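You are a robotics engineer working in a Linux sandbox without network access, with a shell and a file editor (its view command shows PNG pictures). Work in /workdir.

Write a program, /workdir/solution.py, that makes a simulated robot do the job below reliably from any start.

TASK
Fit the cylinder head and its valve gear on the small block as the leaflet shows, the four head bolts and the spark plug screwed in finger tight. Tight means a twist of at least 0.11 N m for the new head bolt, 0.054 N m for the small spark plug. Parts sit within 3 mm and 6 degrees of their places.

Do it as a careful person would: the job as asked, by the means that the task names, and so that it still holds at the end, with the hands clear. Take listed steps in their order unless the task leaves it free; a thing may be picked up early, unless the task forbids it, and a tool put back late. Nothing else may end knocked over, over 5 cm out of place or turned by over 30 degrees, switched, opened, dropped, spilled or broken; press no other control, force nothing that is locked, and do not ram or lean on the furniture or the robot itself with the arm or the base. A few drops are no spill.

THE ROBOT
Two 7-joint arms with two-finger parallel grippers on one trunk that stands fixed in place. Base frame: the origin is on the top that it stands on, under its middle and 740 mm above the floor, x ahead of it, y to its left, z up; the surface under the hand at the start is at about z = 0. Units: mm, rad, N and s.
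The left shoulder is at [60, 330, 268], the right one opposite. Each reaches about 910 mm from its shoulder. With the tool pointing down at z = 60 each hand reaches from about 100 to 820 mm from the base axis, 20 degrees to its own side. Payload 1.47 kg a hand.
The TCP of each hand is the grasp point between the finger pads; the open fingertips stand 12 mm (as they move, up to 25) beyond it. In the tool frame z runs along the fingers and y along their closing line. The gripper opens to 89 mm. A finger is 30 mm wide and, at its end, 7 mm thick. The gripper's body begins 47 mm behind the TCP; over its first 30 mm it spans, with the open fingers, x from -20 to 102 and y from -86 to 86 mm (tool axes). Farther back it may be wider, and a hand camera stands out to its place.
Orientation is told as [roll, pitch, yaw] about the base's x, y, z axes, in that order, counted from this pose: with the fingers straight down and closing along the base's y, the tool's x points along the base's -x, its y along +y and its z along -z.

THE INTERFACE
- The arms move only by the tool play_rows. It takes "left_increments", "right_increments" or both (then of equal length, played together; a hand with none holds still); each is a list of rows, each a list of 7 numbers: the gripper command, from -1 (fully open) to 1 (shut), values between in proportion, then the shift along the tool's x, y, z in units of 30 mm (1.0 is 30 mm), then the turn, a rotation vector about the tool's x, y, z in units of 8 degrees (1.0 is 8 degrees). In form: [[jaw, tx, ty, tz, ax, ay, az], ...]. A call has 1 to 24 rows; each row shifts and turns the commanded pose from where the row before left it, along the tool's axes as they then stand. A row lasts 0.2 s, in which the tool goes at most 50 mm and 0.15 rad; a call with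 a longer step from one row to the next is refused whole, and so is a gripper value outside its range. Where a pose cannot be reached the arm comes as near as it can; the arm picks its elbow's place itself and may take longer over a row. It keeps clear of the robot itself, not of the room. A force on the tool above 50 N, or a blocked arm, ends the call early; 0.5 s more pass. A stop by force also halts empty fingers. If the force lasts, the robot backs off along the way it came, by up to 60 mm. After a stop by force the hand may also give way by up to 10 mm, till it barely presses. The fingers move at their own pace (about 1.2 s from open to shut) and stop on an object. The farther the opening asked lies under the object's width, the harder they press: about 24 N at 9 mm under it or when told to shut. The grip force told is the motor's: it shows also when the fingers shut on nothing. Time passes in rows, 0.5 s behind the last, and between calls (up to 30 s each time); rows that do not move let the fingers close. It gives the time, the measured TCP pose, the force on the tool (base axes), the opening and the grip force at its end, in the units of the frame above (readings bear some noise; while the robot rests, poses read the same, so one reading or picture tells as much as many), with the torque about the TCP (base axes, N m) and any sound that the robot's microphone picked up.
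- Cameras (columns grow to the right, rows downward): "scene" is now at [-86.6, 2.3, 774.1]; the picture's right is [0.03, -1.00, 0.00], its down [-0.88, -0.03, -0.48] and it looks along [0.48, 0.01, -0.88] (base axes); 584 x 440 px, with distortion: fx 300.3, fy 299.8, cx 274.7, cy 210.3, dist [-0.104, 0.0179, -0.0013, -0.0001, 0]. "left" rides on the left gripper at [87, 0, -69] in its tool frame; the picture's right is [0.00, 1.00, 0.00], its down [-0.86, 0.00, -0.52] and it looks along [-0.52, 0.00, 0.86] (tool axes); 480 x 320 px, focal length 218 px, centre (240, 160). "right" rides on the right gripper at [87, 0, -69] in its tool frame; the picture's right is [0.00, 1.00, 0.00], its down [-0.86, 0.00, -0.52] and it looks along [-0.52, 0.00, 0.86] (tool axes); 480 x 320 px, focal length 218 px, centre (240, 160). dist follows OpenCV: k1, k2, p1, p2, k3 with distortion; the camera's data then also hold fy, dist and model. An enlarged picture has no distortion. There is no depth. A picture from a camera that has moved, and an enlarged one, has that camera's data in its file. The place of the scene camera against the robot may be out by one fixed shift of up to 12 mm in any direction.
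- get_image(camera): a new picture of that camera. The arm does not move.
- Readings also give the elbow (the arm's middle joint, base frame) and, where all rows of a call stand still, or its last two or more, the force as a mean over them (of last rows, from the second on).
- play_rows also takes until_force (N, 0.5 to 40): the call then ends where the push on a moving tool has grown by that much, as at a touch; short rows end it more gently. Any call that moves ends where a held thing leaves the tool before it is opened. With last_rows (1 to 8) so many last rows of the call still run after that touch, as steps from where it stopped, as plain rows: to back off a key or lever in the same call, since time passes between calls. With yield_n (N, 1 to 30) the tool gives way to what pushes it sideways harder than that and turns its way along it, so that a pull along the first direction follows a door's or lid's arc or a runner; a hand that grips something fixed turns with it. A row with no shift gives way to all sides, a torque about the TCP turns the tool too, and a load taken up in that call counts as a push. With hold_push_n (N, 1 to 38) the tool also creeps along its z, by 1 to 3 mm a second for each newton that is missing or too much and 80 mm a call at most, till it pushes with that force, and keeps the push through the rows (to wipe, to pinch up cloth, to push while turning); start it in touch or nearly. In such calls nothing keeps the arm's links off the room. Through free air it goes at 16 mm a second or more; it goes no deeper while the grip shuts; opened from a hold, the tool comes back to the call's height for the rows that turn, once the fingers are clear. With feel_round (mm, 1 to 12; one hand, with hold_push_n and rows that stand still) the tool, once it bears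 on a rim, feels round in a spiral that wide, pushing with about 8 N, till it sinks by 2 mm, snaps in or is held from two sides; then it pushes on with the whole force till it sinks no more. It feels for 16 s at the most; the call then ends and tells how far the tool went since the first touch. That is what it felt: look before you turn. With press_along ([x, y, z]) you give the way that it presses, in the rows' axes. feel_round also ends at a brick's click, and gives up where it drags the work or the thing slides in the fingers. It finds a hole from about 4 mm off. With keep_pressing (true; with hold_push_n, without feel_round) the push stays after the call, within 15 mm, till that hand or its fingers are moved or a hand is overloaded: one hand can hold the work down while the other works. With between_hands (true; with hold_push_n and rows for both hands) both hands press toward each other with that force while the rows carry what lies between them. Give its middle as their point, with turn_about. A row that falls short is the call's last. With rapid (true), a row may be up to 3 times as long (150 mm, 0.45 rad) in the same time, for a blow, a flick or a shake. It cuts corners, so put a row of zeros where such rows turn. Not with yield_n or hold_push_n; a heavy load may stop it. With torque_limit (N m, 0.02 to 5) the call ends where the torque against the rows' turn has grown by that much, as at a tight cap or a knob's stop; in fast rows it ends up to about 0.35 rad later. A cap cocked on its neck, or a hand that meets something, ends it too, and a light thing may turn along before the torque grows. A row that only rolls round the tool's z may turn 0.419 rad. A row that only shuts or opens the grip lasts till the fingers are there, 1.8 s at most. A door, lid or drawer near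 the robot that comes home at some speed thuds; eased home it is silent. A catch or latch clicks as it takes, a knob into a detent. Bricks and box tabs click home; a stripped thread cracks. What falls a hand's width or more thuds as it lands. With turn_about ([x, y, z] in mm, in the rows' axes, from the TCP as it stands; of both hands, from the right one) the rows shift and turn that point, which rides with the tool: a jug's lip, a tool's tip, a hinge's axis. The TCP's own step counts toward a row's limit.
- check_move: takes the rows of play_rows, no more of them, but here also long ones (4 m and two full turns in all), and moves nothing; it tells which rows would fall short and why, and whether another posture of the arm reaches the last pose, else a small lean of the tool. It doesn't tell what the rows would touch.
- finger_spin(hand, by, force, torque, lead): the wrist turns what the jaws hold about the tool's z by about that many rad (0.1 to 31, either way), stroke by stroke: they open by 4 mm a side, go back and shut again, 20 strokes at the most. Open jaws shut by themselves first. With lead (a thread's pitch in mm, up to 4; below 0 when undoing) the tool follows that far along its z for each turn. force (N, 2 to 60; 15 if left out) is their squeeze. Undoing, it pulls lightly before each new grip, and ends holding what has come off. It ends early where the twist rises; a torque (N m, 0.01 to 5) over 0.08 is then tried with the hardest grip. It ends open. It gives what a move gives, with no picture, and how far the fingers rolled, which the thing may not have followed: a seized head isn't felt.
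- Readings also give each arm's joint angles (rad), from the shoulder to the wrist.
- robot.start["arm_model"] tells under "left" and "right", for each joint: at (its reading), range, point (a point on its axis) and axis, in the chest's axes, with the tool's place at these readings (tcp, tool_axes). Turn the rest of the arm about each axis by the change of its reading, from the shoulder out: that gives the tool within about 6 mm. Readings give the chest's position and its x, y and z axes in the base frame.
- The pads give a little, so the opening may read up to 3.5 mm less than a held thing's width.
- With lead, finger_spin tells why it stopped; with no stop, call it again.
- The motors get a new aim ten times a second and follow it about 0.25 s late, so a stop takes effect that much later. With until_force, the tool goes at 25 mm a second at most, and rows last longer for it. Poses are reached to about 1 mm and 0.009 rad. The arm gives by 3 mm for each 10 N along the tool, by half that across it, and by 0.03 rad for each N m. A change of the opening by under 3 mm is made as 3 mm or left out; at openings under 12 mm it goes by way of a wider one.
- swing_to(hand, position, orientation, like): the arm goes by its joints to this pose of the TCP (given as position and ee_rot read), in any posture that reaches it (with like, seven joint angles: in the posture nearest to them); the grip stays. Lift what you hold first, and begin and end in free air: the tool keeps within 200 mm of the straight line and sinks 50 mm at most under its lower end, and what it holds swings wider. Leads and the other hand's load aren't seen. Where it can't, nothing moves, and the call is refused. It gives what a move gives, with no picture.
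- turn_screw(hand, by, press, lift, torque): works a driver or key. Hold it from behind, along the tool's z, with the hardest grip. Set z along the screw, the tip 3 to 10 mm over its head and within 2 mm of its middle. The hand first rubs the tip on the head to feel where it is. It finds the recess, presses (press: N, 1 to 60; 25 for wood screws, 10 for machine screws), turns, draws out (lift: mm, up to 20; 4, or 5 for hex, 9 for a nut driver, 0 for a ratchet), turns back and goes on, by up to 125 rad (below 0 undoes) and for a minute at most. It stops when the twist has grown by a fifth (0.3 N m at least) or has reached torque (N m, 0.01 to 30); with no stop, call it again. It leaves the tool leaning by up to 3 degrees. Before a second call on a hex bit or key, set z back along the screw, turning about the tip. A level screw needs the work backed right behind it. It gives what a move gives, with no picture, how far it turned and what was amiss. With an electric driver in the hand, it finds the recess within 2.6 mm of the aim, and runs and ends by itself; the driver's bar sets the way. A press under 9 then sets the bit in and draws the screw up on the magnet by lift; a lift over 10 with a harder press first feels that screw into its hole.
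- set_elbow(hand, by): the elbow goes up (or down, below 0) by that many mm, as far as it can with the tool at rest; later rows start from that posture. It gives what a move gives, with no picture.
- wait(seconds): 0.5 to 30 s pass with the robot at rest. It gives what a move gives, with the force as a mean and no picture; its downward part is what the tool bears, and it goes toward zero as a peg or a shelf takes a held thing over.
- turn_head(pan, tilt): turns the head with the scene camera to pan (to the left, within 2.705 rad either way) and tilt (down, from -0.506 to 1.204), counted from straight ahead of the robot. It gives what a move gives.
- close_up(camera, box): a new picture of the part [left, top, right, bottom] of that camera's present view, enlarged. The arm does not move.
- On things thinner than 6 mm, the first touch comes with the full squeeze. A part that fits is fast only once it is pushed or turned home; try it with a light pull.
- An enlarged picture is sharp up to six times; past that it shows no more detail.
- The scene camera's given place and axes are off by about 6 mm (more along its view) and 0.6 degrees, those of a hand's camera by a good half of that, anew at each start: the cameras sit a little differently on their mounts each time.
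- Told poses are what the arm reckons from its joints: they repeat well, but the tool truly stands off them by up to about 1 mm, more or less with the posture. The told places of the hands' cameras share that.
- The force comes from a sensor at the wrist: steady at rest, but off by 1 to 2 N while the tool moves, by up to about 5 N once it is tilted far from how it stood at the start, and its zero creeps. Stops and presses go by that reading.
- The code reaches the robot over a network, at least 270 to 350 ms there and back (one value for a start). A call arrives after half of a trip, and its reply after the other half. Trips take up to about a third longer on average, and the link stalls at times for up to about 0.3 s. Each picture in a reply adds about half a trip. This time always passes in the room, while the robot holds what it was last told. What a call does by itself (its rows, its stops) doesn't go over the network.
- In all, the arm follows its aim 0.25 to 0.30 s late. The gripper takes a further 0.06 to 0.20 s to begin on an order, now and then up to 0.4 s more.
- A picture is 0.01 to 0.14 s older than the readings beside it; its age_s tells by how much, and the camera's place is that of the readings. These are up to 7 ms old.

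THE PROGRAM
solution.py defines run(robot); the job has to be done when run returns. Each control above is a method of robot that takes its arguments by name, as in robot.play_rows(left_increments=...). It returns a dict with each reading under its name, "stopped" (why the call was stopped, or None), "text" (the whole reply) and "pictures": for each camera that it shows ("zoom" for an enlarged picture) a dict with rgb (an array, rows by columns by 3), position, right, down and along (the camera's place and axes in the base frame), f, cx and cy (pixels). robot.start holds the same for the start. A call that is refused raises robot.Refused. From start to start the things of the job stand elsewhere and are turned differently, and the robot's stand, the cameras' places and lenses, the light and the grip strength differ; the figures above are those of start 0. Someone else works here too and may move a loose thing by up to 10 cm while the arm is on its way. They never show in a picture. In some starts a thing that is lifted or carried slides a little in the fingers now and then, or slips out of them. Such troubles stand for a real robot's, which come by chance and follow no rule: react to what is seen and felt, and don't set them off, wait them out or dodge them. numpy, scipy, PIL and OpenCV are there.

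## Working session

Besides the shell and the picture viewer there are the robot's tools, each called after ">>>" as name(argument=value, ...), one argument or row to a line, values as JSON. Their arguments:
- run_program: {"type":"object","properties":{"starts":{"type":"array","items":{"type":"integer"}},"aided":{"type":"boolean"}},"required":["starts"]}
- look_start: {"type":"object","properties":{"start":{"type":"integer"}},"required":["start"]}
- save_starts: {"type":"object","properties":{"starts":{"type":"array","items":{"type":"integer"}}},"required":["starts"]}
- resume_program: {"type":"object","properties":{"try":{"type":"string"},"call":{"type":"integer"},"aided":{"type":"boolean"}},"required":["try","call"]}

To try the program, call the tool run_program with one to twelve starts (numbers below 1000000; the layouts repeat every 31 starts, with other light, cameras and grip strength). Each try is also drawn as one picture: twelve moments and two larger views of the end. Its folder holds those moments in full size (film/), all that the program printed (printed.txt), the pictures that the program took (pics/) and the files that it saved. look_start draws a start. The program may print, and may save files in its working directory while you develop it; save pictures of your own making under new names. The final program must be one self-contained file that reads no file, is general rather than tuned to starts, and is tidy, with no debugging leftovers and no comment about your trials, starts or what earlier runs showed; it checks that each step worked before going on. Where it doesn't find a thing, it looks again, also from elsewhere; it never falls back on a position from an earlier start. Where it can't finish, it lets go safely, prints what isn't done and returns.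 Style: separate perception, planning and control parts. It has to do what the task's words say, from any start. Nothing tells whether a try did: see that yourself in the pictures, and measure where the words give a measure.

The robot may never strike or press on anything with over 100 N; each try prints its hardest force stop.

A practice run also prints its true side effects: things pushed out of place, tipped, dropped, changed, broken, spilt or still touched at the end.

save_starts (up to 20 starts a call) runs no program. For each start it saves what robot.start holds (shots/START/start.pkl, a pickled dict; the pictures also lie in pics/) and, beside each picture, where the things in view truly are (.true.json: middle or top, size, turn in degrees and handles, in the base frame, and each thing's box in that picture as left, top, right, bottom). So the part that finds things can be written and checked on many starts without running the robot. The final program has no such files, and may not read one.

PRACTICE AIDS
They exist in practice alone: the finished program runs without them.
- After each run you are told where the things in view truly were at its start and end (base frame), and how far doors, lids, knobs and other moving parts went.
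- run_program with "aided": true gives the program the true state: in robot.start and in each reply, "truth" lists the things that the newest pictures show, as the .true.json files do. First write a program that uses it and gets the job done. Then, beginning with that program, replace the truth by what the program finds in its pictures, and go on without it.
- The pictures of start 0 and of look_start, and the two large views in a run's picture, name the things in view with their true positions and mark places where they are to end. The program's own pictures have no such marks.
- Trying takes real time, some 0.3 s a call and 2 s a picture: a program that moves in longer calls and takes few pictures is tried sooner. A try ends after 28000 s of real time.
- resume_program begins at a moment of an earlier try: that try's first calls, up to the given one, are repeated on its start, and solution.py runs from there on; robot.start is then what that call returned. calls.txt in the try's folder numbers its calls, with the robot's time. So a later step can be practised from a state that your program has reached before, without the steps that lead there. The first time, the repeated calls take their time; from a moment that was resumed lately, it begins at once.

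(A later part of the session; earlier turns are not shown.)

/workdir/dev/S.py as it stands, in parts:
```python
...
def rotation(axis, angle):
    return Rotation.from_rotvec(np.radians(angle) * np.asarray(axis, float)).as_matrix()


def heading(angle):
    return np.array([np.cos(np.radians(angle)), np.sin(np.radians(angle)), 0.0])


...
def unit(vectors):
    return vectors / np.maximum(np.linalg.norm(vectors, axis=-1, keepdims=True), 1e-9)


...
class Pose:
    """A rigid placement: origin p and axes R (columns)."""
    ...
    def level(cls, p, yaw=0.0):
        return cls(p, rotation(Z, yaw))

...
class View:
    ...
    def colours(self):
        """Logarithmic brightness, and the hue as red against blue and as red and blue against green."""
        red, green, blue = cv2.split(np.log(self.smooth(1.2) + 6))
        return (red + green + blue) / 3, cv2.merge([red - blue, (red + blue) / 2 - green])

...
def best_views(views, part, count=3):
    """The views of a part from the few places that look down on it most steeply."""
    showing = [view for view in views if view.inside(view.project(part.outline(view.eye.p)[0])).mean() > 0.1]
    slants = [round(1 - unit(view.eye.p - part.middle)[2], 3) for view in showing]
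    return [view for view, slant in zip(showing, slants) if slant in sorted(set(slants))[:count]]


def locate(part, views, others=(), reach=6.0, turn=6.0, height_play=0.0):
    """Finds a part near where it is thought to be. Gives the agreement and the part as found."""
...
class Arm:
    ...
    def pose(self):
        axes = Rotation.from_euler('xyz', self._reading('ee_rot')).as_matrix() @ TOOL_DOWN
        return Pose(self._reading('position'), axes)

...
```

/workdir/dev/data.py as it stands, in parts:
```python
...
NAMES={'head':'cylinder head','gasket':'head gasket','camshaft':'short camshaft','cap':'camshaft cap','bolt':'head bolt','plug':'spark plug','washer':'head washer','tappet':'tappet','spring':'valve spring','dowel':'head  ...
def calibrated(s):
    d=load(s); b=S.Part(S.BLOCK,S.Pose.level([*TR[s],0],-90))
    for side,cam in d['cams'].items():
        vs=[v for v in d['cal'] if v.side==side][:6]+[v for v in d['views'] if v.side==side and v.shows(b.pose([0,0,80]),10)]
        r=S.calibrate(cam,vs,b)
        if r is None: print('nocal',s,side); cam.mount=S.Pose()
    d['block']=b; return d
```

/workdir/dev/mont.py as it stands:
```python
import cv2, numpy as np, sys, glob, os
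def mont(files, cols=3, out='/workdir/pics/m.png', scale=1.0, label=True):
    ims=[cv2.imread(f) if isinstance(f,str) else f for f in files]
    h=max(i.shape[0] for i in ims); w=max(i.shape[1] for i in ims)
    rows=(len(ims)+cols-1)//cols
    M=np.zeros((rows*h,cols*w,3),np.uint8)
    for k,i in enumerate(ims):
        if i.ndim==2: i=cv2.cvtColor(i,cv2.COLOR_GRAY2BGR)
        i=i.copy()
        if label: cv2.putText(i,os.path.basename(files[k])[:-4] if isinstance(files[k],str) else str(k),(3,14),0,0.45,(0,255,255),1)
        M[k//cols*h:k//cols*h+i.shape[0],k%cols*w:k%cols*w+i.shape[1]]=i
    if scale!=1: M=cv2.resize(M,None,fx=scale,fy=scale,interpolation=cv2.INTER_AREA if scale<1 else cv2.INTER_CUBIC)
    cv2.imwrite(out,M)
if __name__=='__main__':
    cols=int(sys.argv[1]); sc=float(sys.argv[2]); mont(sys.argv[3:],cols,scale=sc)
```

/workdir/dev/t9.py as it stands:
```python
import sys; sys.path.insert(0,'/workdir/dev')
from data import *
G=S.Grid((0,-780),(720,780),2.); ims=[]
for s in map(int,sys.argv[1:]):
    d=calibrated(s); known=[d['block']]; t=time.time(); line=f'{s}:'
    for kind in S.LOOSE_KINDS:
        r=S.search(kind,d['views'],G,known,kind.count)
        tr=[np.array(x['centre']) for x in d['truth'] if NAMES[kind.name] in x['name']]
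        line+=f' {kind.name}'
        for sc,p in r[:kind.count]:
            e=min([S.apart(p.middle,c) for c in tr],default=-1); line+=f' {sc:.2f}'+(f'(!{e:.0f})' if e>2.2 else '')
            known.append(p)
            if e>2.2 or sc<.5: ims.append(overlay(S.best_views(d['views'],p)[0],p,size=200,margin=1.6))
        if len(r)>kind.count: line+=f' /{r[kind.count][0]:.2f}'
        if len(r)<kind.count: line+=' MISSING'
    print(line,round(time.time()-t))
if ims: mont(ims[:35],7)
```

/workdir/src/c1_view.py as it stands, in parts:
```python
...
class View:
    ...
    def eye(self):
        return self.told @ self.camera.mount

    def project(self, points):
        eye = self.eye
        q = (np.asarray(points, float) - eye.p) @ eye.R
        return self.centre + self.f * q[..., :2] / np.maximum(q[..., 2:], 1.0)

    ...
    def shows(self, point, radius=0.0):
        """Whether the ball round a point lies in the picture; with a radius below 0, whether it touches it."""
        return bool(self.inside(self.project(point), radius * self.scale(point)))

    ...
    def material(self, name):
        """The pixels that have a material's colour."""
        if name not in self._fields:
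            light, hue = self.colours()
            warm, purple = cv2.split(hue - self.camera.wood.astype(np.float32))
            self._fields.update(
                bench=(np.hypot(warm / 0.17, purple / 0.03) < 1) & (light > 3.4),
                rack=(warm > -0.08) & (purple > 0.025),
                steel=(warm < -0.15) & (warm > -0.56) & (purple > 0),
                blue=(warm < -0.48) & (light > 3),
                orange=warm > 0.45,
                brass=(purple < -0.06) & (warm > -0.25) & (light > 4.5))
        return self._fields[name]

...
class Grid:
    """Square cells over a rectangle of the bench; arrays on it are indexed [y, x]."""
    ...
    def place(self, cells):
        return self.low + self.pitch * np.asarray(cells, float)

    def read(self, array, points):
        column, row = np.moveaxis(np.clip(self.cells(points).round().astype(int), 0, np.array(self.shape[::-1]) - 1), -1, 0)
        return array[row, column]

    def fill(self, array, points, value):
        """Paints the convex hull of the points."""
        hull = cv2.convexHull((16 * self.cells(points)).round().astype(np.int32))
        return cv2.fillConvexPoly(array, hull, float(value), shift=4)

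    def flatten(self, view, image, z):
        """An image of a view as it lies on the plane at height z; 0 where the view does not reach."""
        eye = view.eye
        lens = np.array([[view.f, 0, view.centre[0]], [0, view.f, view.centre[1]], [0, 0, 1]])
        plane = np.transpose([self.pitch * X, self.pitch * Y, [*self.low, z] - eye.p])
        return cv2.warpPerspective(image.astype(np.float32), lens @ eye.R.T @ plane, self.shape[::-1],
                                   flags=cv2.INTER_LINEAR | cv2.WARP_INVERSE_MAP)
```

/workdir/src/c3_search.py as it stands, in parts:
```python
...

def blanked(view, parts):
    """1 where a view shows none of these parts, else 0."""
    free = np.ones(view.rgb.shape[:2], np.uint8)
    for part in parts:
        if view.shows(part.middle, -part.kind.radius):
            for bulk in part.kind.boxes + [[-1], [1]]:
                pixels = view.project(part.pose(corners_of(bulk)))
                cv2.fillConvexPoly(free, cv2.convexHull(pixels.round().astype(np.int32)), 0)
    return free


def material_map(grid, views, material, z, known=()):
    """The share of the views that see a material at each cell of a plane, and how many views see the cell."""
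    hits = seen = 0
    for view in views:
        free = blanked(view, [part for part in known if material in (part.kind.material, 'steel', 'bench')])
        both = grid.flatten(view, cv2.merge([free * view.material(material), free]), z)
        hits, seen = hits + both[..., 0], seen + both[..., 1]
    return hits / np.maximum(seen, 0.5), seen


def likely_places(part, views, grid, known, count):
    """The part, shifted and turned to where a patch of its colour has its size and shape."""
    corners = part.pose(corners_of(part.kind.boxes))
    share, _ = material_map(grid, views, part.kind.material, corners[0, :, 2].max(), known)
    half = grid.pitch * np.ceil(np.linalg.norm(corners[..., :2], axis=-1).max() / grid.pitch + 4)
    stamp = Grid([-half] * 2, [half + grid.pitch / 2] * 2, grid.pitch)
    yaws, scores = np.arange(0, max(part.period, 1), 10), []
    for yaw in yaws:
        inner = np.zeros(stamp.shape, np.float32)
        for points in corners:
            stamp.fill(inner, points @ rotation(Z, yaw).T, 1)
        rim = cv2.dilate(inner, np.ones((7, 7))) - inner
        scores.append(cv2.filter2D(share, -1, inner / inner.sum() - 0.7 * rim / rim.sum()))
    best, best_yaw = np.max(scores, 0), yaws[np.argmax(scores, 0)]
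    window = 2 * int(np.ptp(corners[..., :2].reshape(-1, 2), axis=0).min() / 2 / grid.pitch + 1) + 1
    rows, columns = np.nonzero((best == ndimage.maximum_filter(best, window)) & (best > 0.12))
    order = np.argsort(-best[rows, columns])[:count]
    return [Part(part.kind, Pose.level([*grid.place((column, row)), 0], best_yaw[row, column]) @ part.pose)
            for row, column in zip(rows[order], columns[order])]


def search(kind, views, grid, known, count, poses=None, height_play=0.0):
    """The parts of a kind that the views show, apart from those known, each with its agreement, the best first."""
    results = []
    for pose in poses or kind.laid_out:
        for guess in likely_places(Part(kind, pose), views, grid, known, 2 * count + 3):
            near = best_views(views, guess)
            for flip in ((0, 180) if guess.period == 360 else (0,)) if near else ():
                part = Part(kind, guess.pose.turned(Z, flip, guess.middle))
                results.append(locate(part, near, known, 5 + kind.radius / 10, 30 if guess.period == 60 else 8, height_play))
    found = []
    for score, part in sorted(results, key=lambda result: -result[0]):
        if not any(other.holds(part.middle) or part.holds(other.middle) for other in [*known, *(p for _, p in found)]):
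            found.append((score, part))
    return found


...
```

View /workdir/pics/m.png

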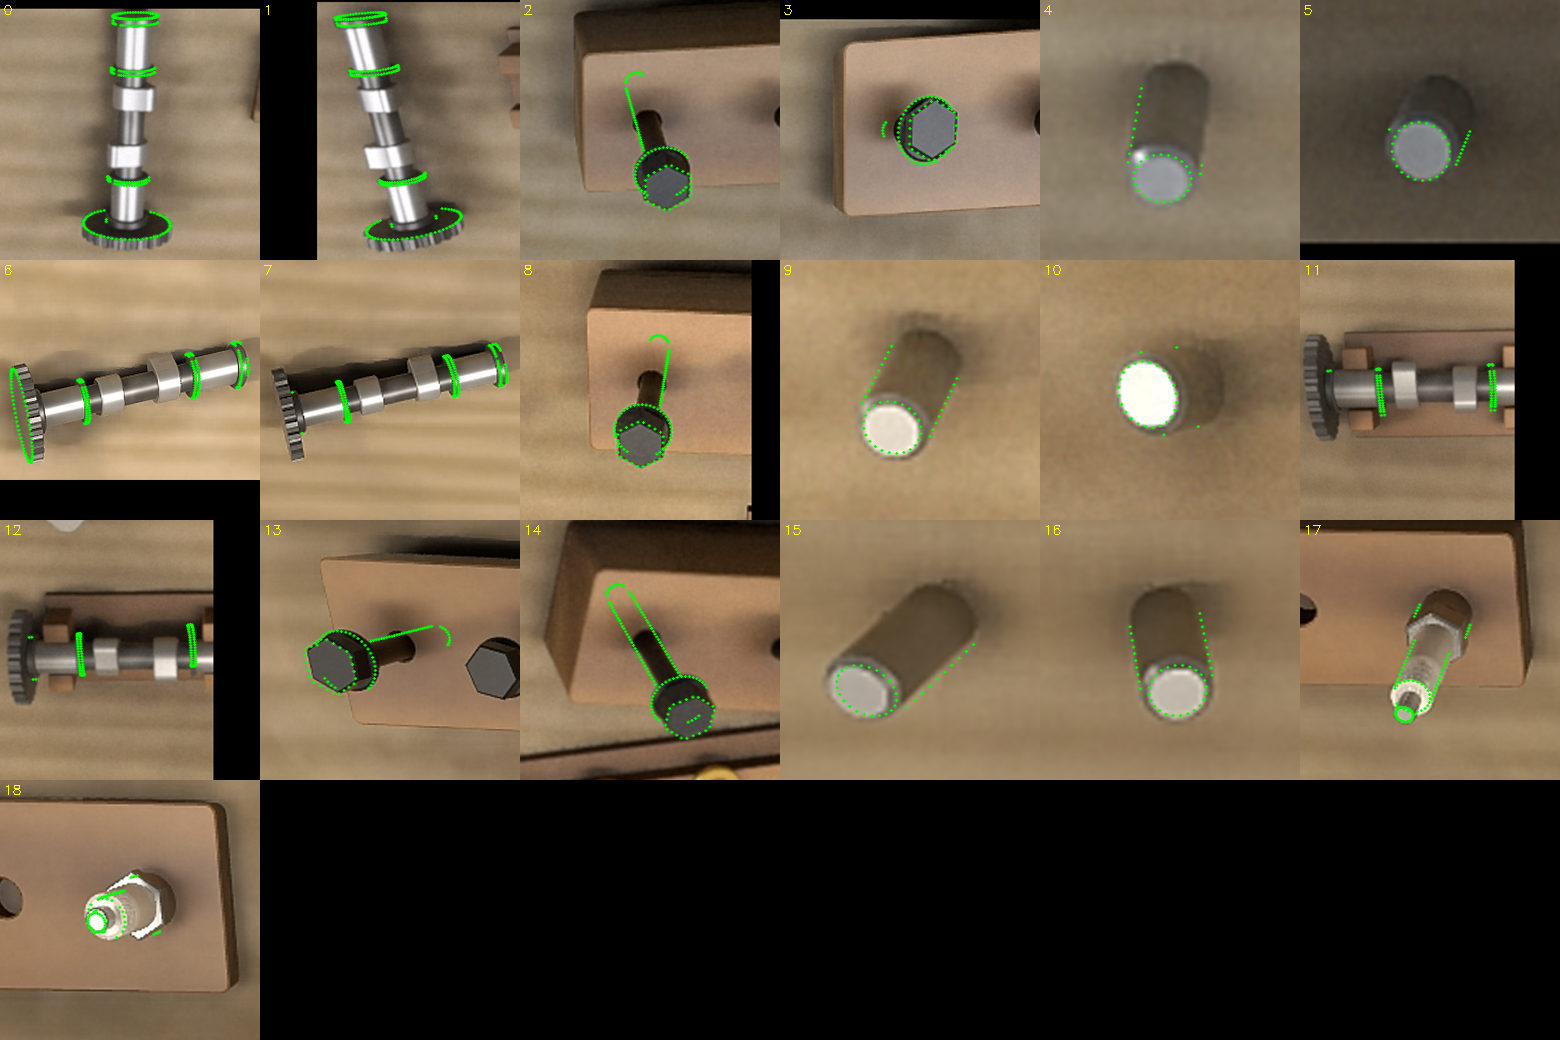

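```bash
cd /workdir; cat > src/b1_kit.py <<'E'


def line(a, b):
    """Rows of (point, tangent) along a straight edge."""
    a, b = np.array(a, float), np.array(b, float)
    count = max(3, int(np.linalg.norm(b - a) / 1.6))
    shares = (np.arange(count)[:, None] + 0.5) / count
    return np.stack([a + shares * (b - a), np.tile(unit(b - a), (count, 1))], 1)


def ring(centre, radius, axis=Z):
    angles = np.linspace(0, 2 * np.pi, int(np.clip(5 * radius, 24, 64)), endpoint=False)[:, None]
    outward = np.cos(angles) * np.cross(axis, Y) + np.sin(angles) * Y
    return np.stack([centre + radius * outward, np.cross(axis, outward)], 1)


def border(x, y, z, corner=0.5):
    """The sides of a level rectangle that spans these ranges, without its rounded corners."""
    return np.vstack([line((x[0] + corner, at, z), (x[1] - corner, at, z)) for at in y]
                     + [line((at, y[0] + corner, z), (at, y[1] - corner, z)) for at in x])


def hexagon(z, radius):
    """A level hexagon with corners on the y axis."""
    corners = [radius * heading(angle) + z * Z for angle in range(30, 391, 60)]
    return np.vstack([line(a, b) for a, b in zip(corners, corners[1:])])


class Box:
    SKIN = 0.35

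    def __init__(self, x, y, z):
        self.low, self.high = np.transpose([x, y, z]).astype(float)
        self.corners = np.array([(a, b, c) for a in x for b in y for c in z], float)

    def holds(self, point, margin):
        return bool(((point > self.low - margin) & (point < self.high + margin)).all())

    def span(self, starts, ways):
        """Where rays enter and leave what lies under the skin."""
        meets = (np.array([[self.low + self.SKIN], [self.high - self.SKIN]]) - starts) / (ways + 1e-9)
        return meets.min(0).max(1), meets.max(0).min(1)

    def outline(self, eye):
        return []


class Rod(Box):
    """A cylinder along an axis, between two stations on it. A `plain` one has a smooth wall."""

    def __init__(self, radius, first, last, axis=Z, centre=(0, 0, 0), plain=True):
        self.radius, self.axis, self.plain = radius, axis, plain
        self.ends = np.array([centre + first * axis, centre + last * axis], float)
        super().__init__(*(self.ends + radius * np.outer([-1, 1], 1 - axis)).T)
        self.corners = np.vstack([ring(end, radius, axis)[::2, 0] for end in self.ends])

    def span(self, starts, ways):
        enters, leaves = super().span(starts, ways)
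        starts, ways = (starts - self.ends[0]) * (1 - self.axis), ways * (1 - self.axis)
        a, b = (ways ** 2).sum(1) + 1e-9, (starts * ways).sum(1)
        root = np.sqrt(np.maximum(b ** 2 - a * ((starts ** 2).sum(1) - (self.radius - self.SKIN) ** 2), 0))
        return np.maximum(enters, (-b - root) / a), np.minimum(leaves, (-b + root) / a)

    def outline(self, eye):
        """The two lines along which the wall turns away from an eye."""
        across = np.cross(self.axis, unit(eye - self.ends.mean(0)))
        if not self.plain or np.linalg.norm(across) < 0.2:
            return []
        return [line(*(self.ends + side * self.radius * unit(across))) for side in (-1, 1)]


@dataclass(eq=False)
class Kind:
    """A kind of part in its own frame, in which z is up when the part is fitted."""
    name: str
    count: int
    material: str
    solids: list                    # its bulk, the piece that it is first known by ahead of the others
    edges: list                     # its sharp edges
    period: float = 0.0             # the turn about z that leaves it alike; 0 for any
    stand: float = 0.0              # the height of the rack that it is laid out on
    laid_out: tuple = (Pose(),)     # its usual poses over the bench

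    def __post_init__(self):
        self.edges = np.vstack(self.edges)
        self.corners = np.vstack([solid.corners for solid in self.solids])
        self.middle = (self.corners.min(0) + self.corners.max(0)) / 2
        self.radius = float(np.linalg.norm(self.corners - self.middle, axis=1).max())


DECK = 80.0
BOLT_HOLES = [(-38, 20), (38, -20), (38, 20), (-38, -20)]
DOWEL_HOLES = [(-45, 35), (24, -35)]
BORES = [(-14, 0), (14, 0)]
PLUG_HOLE = (0, -27)
TOWER_TOPS = [(x, y) for x in ((-46.75, -29.25), (29.25, 46.75)) for y in ((-28, -8), (8, 28))]
SHAFT_STEPS = [(8, -46.5, -25), (6.5, -23.5, -16.5), (6.5, -6, 12), (6.5, 22, 29), (8, 31, 52)]
COLLARS = [(-49, -46.5), (-25, -23.5), (29, 31), (52, 55)]
LOBES = [(-16.5, -6), (12, 22)]
PLATE = Box((-98, 98), (-64, 64), (0, 6))

BLOCK = Kind(
    'block', 1, 'plate',
    [PLATE, Box((-62, 62), (-47, 47), (6, DECK))] + [Rod(9, 6, 14, centre=(x, y, 0), plain=False) for x in (-85, 85) for y in (-50, 50)],
    [border((-59, 59), (-44, 44), DECK, 6), ring((0, 0, DECK), 26)]
    + [ring((*at, DECK), 5.1) for at in BOLT_HOLES] + [ring((*at, DECK), 5.5) for at in DOWEL_HOLES],
    period=360)
DOWEL = Kind('dowel', 2, 'steel', [Rod(5, 0, 24)], [ring(24 * Z, 3.9), ring(0 * Z, 3.9)])
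GASKET = Kind(
    'gasket', 1, 'orange', [Box((-59, 59), (-44, 44), (0, 2))],
    [border((-59, 59), (-44, 44), 2, 6), ring(2 * Z, 26)]
    + [ring((*at, 2), 5.1) for at in BOLT_HOLES] + [ring((*at, 2), 6) for at in DOWEL_HOLES],
    period=360, stand=14, laid_out=(Pose(14 * Z),))
HEAD = Kind(
    'head', 1, 'steel',
    [Box((-59, 59), (-44, 44), (0, 20)), Box((-30, 30), (-15, 15), (19, 31))]
    + [Box(x, y, (19, 46)) for x, y in TOWER_TOPS] + [Box(x, (-9, 9), (19, 37)) for x, _ in TOWER_TOPS[::2]],
    [border((-59, 59), (-44, 44), 20, 6), ring((*PLUG_HOLE, 20), 5.4)]
    + [ring((*at, 20), 6) for at in DOWEL_HOLES] + [ring((*at, 31), 11.9) for at in BORES]
    + [ring((*at, 46), 5.1) for at in BOLT_HOLES] + [border(x, y, 46) for x, y in TOWER_TOPS],
    period=360)
SPRING = Kind('spring', 2, 'blue', [Rod(8.5, 1, 21)], [ring(21 * Z, 8.5), ring(21 * Z, 6), ring(Z, 8.5)])
TAPPET = Kind('tappet', 2, 'steel', [Rod(11, 0, 16.5)], [ring(16.5 * Z, 10.4)])
CAMSHAFT = Kind(
    'camshaft', 1, 'steel',
    [Rod(*step, X) for step in SHAFT_STEPS] + [Rod(10.3, *ends, X, plain=False) for ends in COLLARS]
    + [Rod(8.3, *ends, X, plain=False) for ends in LOBES] + [Rod(22, -55, -49, X, plain=False)],
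    [ring(x * X, 22, X) for x in (-55, -49)] + [ring(x * X, 10.3, X) for x in (-25, -23.5, 29, 31, 52, 55)]
    + [ring(x * X, 8.3, X) for ends in LOBES for x in ends],
    period=360, stand=16, laid_out=(Pose(16.6 * Z, rotation(Y, 7.3)), Pose(26 * Z)))
CAP = Kind('cap', 2, 'steel', [Box((-8.75, 8.75), (-28, 28), (0, 14))],
           [border((-8.75, 8.75), (-28, 28), 14), ring((0, -20, 14), 5.1), ring((0, 20, 14), 5.1)], period=180)
WASHER = Kind('washer', 4, 'brass', [Rod(9, 0, 3, plain=False)], [ring(3 * Z, 9), ring(3 * Z, 5)],
              stand=14, laid_out=(Pose(14 * Z),))
BOLT = Kind('bolt', 4, 'steel', [Rod(7, 75, 85, plain=False), Rod(9, 73, 75, plain=False), Rod(4, 0, 73)],
            [hexagon(85, 8.05), ring(74 * Z, 9), ring(0 * Z, 3.6)],
            period=60, stand=42, laid_out=(Pose(6 * Z),))
PLUG = Kind('plug', 1, 'steel', [Rod(5.2, 32, 64), Rod(2.6, 64, 74), Rod(8, 24, 32, plain=False), Rod(8, 12, 24), Rod(5, 0, 12)],
            [ring(74 * Z, 2.3), ring(64 * Z, 5.2), ring(0 * Z, 4.6)],
            stand=18, laid_out=(Pose(6 * Z),))
LOOSE_KINDS = (HEAD, GASKET, CAMSHAFT, CAP, BOLT, WASHER, TAPPET, SPRING, PLUG, DOWEL)


@dataclass(eq=False)
class Part:
    kind: Kind
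    pose: Pose

    @property
    def middle(self):
        return self.pose(self.kind.middle)

    @property
    def period(self):
        """The turn about the vertical that leaves it alike; 0 for any."""
        return 360 if self.pose.tilt > 30 else self.kind.period

    @property
    def on_stand(self):
        usual = self.kind.laid_out[-1].p[2]
        return self.kind.stand > 0 and self.pose.R[2, 2] > 0.9 and abs(self.pose.p[2] - usual) < 4

    def outline(self, eye):
        """Points and tangents of its edges and round walls for an eye, leaving out what is sunk in its rack."""
        own_eye = self.pose.inverse()(eye)
        rows = np.vstack([self.kind.edges] + [row for solid in self.kind.solids for row in solid.outline(own_eye)])
        points, tangents = self.pose(rows[:, 0]), rows[:, 1] @ self.pose.R.T
        above = (points[:, 2] > self.kind.stand) | (not self.on_stand)
        return points[above], tangents[above]

    def hides(self, points, eye):
        inverse = self.pose.inverse()
        starts = inverse(points)
        spans = [solid.span(starts, unit(inverse(eye) - starts)) for solid in self.kind.solids]
        return np.any([leaves > np.maximum(enters, 0) for enters, leaves in spans], 0)

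    def holds(self, point, margin=0.0):
        return any(solid.holds(self.pose.inverse()(point), margin) for solid in self.kind.solids)
E
python3 - <<'E'
p='/workdir/src/c1_view.py'; s=open(p).read()
a=s.index('            self._fields.update('); b=s.index('        return self._fields[name]')
s=s[:a]+'''            bench = (np.hypot(warm / 0.17, purple / 0.03) < 1) & (light > 3.4)
            rack = (warm > -0.08) & (warm < 0.45) & (purple > 0.025)
            plate = (warm < -0.48) & (light > 3)
            self._fields.update(
                bench=bench, rack=rack, plate=plate, foreign=~(bench | rack | plate),
                steel=(warm < -0.15) & (warm > -0.56) & (purple > 0),
                blue=(warm < -0.7) & (purple > 0.09),
                orange=warm > 0.45,
                brass=(purple < -0.06) & (warm > -0.25) & (light > 4.5))
'''+s[b:]
open(p,'w').write(s)
p='/workdir/src/c3_search.py'; s=open(p).read()
a=s.index('def blanked'); b=s.index('def search(')
s=s[:a]+'''def blanked(view, parts):
    """1 where a view shows none of these parts, else 0. Things may stand on the block's plate."""
    free = np.ones(view.rgb.shape[:2], np.uint8)
    for part in parts:
        if view.shows(part.middle, -part.kind.radius):
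            for solid in part.kind.solids:
                if solid is not PLATE:
                    pixels = view.project(part.pose(solid.corners))
                    cv2.fillConvexPoly(free, cv2.convexHull(pixels.round().astype(np.int32)), 0)
    return cv2.erode(free, np.ones((5, 5)))


def material_maps(grid, views, materials, z, known=()):
    """For each material, the share of the views that see it at each cell of the plane at height z."""
    sums = np.zeros((*grid.shape, len(materials) + 1), np.float32)
    for view in views:
        free = blanked(view, known)
        sums += grid.flatten(view, cv2.merge([free] + [free * view.material(name) for name in materials]), z)
    return [sums[..., 1 + index] / np.maximum(sums[..., 0], 0.5) for index in range(len(materials))]


def likely_places(part, views, grid, known, count):
    """The part, shifted and turned to where a patch of its colour has its size and shape."""
    solids = [part.pose(solid.corners) for solid in part.kind.solids]
    corners = np.vstack(solids)[:, :2]
    narrow, half = np.ptp(corners, axis=0).min(), grid.pitch * np.ceil(np.hypot(*corners.T).max() / grid.pitch + 4)
    share, foreign = material_maps(grid, views, (part.kind.material, 'foreign'), solids[0][:, 2].max(), known)
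    too_wide = ndimage.minimum_filter(ndimage.uniform_filter(foreign, 3), int((narrow + 24) / grid.pitch)) > 0.55
    share[ndimage.maximum_filter(too_wide, int((narrow + 40) / grid.pitch))] = 0
    stamp = Grid([-half] * 2, [half + grid.pitch / 2] * 2, grid.pitch)
    yaws, scores = np.arange(0, max(part.period, 1), 10), []
    for yaw in yaws:
        inner = np.zeros(stamp.shape, np.float32)
        for points in solids:
            stamp.fill(inner, points @ rotation(Z, yaw).T, 1)
        rim = cv2.dilate(inner, np.ones((7, 7))) - inner
        scores.append(cv2.filter2D(share ** 2, -1, inner / inner.sum()) - cv2.filter2D(share, -1, 0.7 * rim / rim.sum()))
    best, best_yaw = np.max(scores, 0), yaws[np.argmax(scores, 0)]
    window = 2 * int(narrow / 2 / grid.pitch + 1) + 1
    rows, columns = np.nonzero((best == ndimage.maximum_filter(best, window)) & (best > 0.06))
    order = np.argsort(-best[rows, columns])[:count]
    return [Part(part.kind, Pose.level([*grid.place((column, row)), 0], best_yaw[row, column]) @ part.pose)
            for row, column in zip(rows[order], columns[order])]


'''+s[b:]
s=s.replace("other.holds(part.middle) or part.holds(other.middle)","other.holds(part.middle, 2) or part.holds(other.middle, 2)")
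open(p,'w').write(s)
E
python3 dev/t9.py 0 1 2 3 4 5 6 7 8 9 10 11
```

```text
0: head 0.92 /0.17 gasket 0.95 /0.32 camshaft 0.25(!398) /0.21 cap 0.97 0.96 /0.25 bolt 0.29(!668) 0.25(!406) 0.21(!671) 0.21(!339) /0.21 washer 0.86 0.85 0.84 0.82 tappet 0.89 0.82 /0.22 spring 0.89 0.79 /0.31 plug 0.15 /0.09 dowel 0.62 0.45(!277) /0.33 22
1: head 0.87 /0.20 gasket 0.29(!474) camshaft 0.13(!422) /0.10 cap 0.96 0.95 /0.33 bolt 0.26(!356) 0.24(!475) 0.22(!369) 0.22(!356) /0.18 washer 0.89 0.88 0.87 0.85 tappet 0.83 0.76 /0.26 spring 0.83 0.82 plug 0.29 /0.15 dowel 0.43(!260) 0.21(!300) /0.20 21
2: head 0.87 /0.11 gasket 0.93 camshaft 0.41 /0.22 cap 0.97 0.96 /0.35 bolt 0.31(!247) 0.30(!444) 0.27(!254) 0.10(!381) /0.09 washer 0.91 0.91 0.90 0.89 tappet 0.85 0.82 /0.35 spring 0.90 0.87 plug 0.59 /0.15 dowel 0.87 0.23(!255) /0.17 23
3: head 0.89 /0.16 gasket 0.93(!3) /0.24 camshaft 0.25(!651) /0.16 cap 0.92(!3) 0.92(!2) /0.31 bolt 0.29(!167) 0.25(!114) 0.25(!180) 0.23(!431) /0.22 washer 0.94 0.92 0.92 0.91 tappet 0.86 0.81 /0.20 spring 0.85 0.84 /0.46 plug 0.11 /0.10 dowel 0.45(!388) 0.29(!249) /0.27 20
4: head 0.91 /0.16 gasket 0.97 /0.15 camshaft 0.58 /0.20 cap 0.91 0.90 /0.29 bolt 0.29(!383) 0.25(!339) 0.22(!385) 0.21(!323) /0.17 washer 0.93 0.93 0.93 0.91 tappet 0.89 0.89 /0.38 spring 0.87 0.86 plug 0.28 /0.18 dowel 0.71 0.68 /0.36 25
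5: head 0.92 /0.26 gasket 0.95 /0.05 camshaft 0.41 /0.16 cap 0.97 0.96 /0.37 bolt 0.17(!397) 0.16(!366) 0.13(!695) 0.12(!506) /0.11 washer 0.95 0.86 0.86 0.84 tappet 0.85 0.84 /0.30 spring 0.90 0.82 plug 0.12 /0.11 dowel 0.29(!806) 0.23(!598) /0.21 21
6: head 0.82 /0.12 gasket 0.90 /0.12 camshaft 0.42 /0.16 cap 0.95 0.73 /0.25 bolt 0.24(!817) 0.23(!342) 0.21(!283) 0.20(!310) /0.17 washer 0.94 0.92 0.90 0.89 tappet 0.89 0.85 /0.21 spring 0.87 0.80 plug 0.62 /0.23 dowel 0.81 0.74 /0.15 25
7: head 0.91 /0.09 gasket 0.96 camshaft 0.39 /0.26 cap 0.95(!135) 0.94 /0.35 bolt 0.22(!334) 0.20(!426) 0.18(!322) 0.15(!391) /0.13 washer 0.93 0.92 0.91 0.90 tappet 0.88 0.79 /0.32 spring 0.89 0.84 plug 0.26(!575) /0.26 dowel 0.81 0.21(!527) /0.09 27
8: head 0.92 /0.17 gasket 0.94 /0.29 camshaft 0.20(!487) /0.16 cap 0.94 0.89 /0.28 bolt 0.24(!708) 0.23(!195) 0.23(!322) 0.22(!317) /0.22 washer 0.95 0.94 0.94 0.93 tappet 0.86 0.70 /0.26 spring 0.89 0.79 plug 0.41 /0.16 dowel 0.83 0.28(!471) /0.26 21
9: head 0.92 /0.14 gasket 0.97 camshaft 0.24 /0.24 cap 0.97 0.96 /0.24 bolt 0.24(!410) 0.21(!480) 0.20(!522) 0.19(!464) /0.16 washer 0.88 0.85 0.85 0.79 tappet 0.86 0.85 /0.21 spring 0.89 0.85 plug 0.11 /0.10 dowel 0.86 0.21(!513) /0.11 24
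10: head 0.80 /0.17 gasket 0.82 camshaft 0.36(!635) /0.35 cap 0.96 0.84 /0.32 bolt 0.26(!163) 0.19(!757) 0.16(!409) 0.14(!847) /0.13 washer 0.91 0.90 0.90 0.79 tappet 0.80 0.31(!660) /0.22 spring 0.86 0.84 plug 0.18 /0.17 dowel 0.14(!732) 0.13(!484) /0.08 23
11: head 0.87 /0.16 gasket 0.89 camshaft 0.38 /0.13 cap 0.94 0.92 /0.33 bolt 0.64(!169) 0.41(!128) 0.32(!384) 0.20(!361) /0.18 washer 0.91 0.91 0.91 0.90 tappet 0.81 0.25(!474) /0.22 spring 0.88 0.86 plug 0.15 /0.08 dowel 0.86 0.73 /0.18 21
```

View /workdir/pics/m.png

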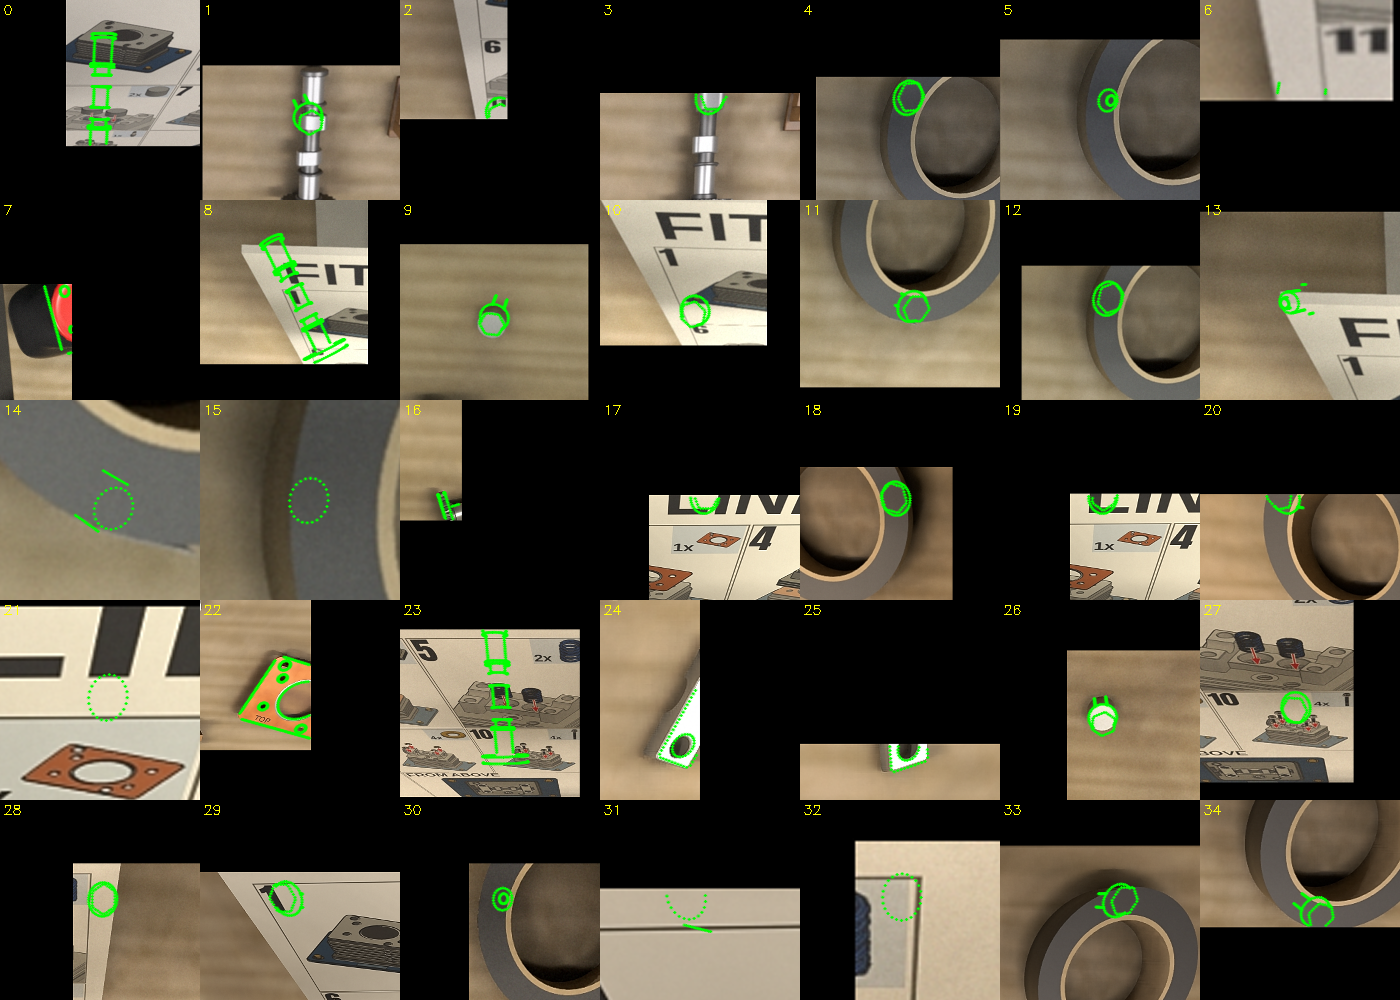

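```bash
cd /workdir; cat > dev/t11.py <<'E'
import sys; sys.path.insert(0,'/workdir/dev')
from data import *
G=S.Grid((0,-780),(720,780),2.); ims=[]
for s in map(int,sys.argv[1:]):
    d=calibrated(s)
    for z in (91,20):
        a,b,c=S.material_maps(G,d['views'],('steel','foreign','rack'),z,[d['block']])
        ims.append((np.dstack([b,a,c]).transpose(1,0,2)[::-1,::-1]*255).astype(np.uint8))
    for t in [t for t in d['truth'] if 'bolt' in t['name'] or 'l dowel' in t['name'] or 'd dowel' in t['name']][::2]:
        p=np.array([*t['centre'][:2],t['foot_top_z'][1]]); o=[]
        for v in d['views']:
            if v.shows(p,3):
                l,h=v.colours(); x,y=v.project(p).round().astype(int); o.append(np.r_[l[y,x],h[y,x]-v.camera.wood])
        print(s,t['name'],*o[:4])
mont(ims,2)
E
python3 dev/t11.py 0 3 1
```

```text
0 head dowel [ 5.08 -0.31  0.04] [ 4.92 -0.31  0.04] [ 5.12 -0.3   0.04]
0 new head bolt [ 4.3  -0.33  0.05] [ 4.49 -0.33  0.06] [ 4.79 -0.32  0.05]
3 head dowel [ 5.41 -0.35  0.04] [ 5.55 -0.43  0.04] [ 5.5  -0.37  0.05] [ 5.56 -0.42  0.05]
3 new head bolt [ 4.58 -0.34  0.05] [ 4.6  -0.34  0.05]
1 head dowel [ 5.56 -0.36  0.07] [ 5.15 -0.31  0.04] [ 5.03 -0.3   0.04] [ 5.52 -0.38  0.07]
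1 new head bolt [ 4.62 -0.31  0.06] [ 4.84 -0.31  0.05]
```

View /workdir/pics/m.png

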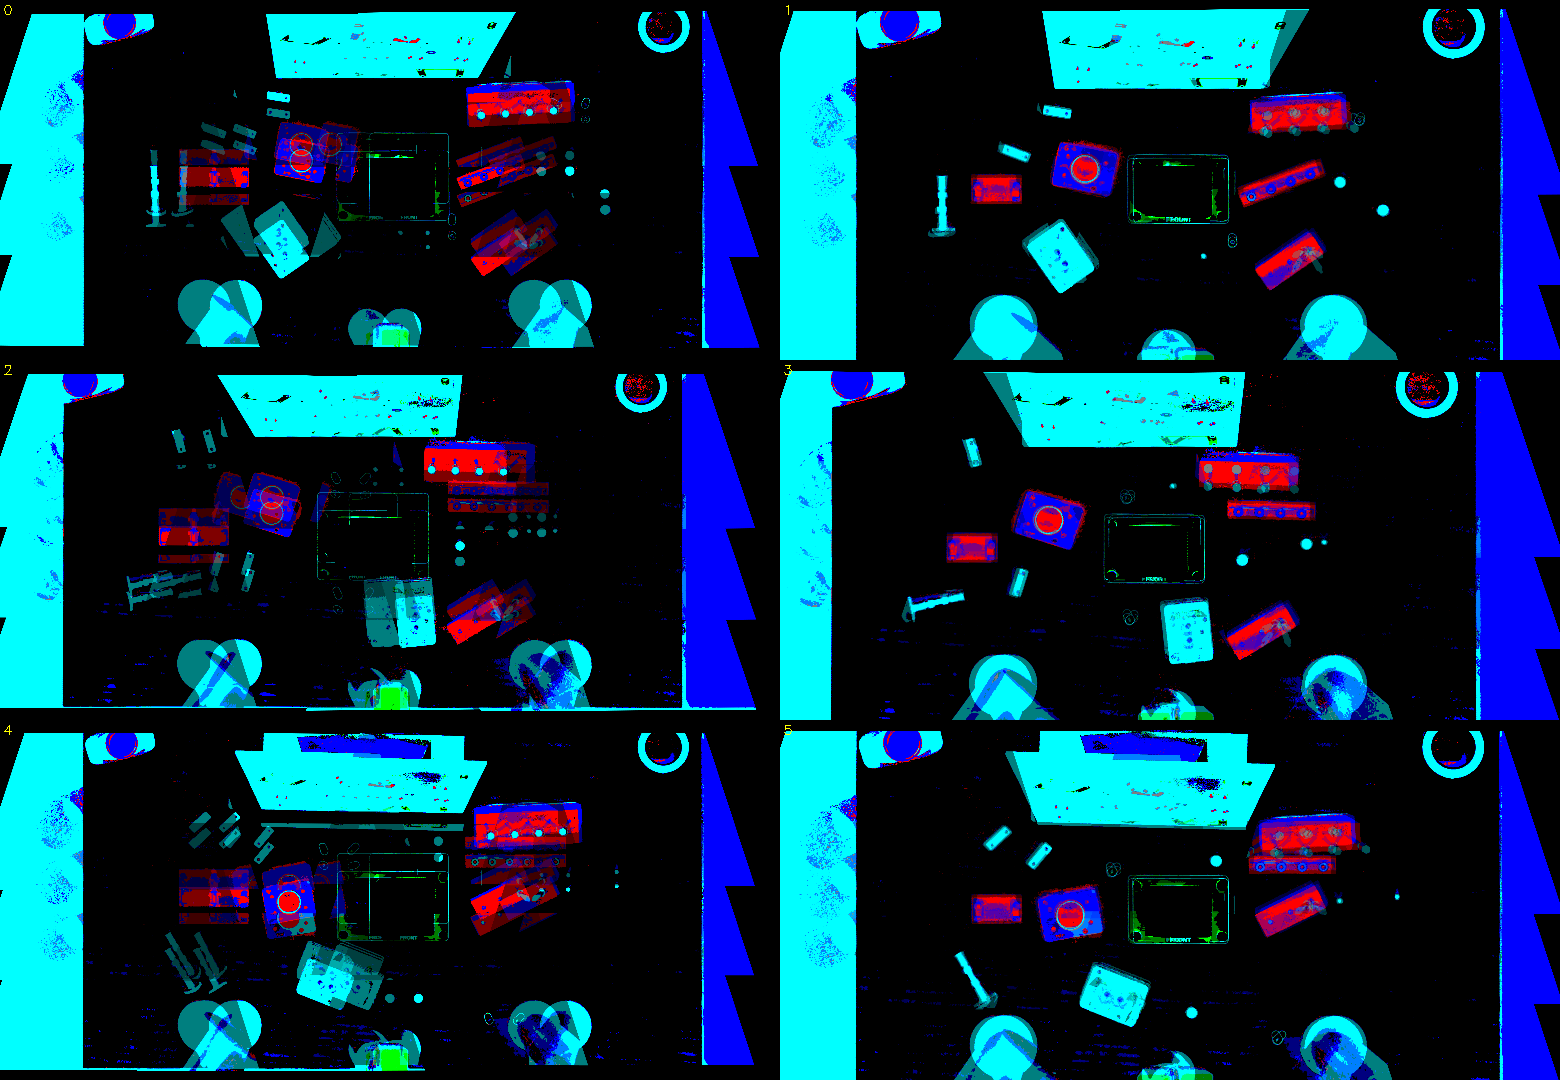

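```bash
cd /workdir; cat > dev/t12.py <<'E'
import sys; sys.path.insert(0,'/workdir/dev')
from data import *
G=S.Grid((0,-780),(720,780),2.); ims=[]
d=calibrated(3)
for kind in (S.BOLT,S.DOWEL,S.CAMSHAFT):
  print([t['centre'] for t in d['truth'] if NAMES[kind.name] in t['name']])
  for g in S.likely_places(S.Part(kind,kind.laid_out[0]),d['views'],G,[d['block']],7):
    vs=S.best_views(d['views'],g); sc,p=S.locate(g,vs,[],10,8) if vs else (0,g)
    print(g.pose.p,round(g.pose.yaw),len(vs),round(sc,2),p.pose.p)
E
python3 dev/t12.py
```

```text
[[499.0, -84.0, 49.0]]
[ 346. -142.    6.] 0 1 0.29 [ 342.7  -141.83    6.  ]
[ 682. -544.    6.] 30 1 0.06 [ 672.72 -547.61    6.  ]
[ 682. -462.    6.] 10 1 0.2 [ 673.57 -460.44    6.  ]
[ 680. -136.    6.] 30 1 0.26 [ 670.13 -136.48    6.  ]
[680. 328.   6.] 20 1 0.17 [671.46 326.44   6.  ]
[680. 302.   6.] 30 1 0.19 [676.69 308.91   6.  ]
[682. 550.   6.] 30 1 0.0 [683.32 540.81   6.  ]
[[467.0, -6.0, 12.0], [356.0, -309.0, 12.0]]
[606. -74.   0.] 0 1 0.18 [598.21 -74.3    0.  ]
[ 688. -146.    0.] 0 1 0.1 [ 682.38 -152.32    0.  ]
[ 686. -124.    0.] 0 1 0.42 [ 681.5  -116.92    0.  ]
[ 686. -134.    0.] 0 1 0.26 [ 684.13 -125.97    0.  ]
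[ 690. -558.    0.] 0 1 0.12 [ 697.4  -563.54    0.  ]
[224. -68.   0.] 0 3 0.17 [216.72 -73.25   0.  ]
[468.  -6.   0.] 0 3 0.58 [467.54  -5.72   0.  ]
[[231.0, 465.0, 17.0]]
[684.  266.   16.6] 90 1 0.02 [680.16 273.89  16.6 ]
[684.  -92.   16.6] -90 2 0.09 [683.43 -98.96  16.6 ]
[ 606.  -130.    16.6] -10 2 0.02 [ 603.61 -121.25   16.6 ]
[ 634.  -134.    16.6] 170 1 0.03 [ 627.53 -129.44   16.6 ]
[636.  -42.   16.6] 0 1 0.25 [638.89 -42.6   16.6 ]
[558.  -78.   16.6] 90 3 0.07 [558.38 -73.92  16.6 ]
[608.  -82.   16.6] 90 3 0.08 [599.86 -86.35  16.6 ]
```

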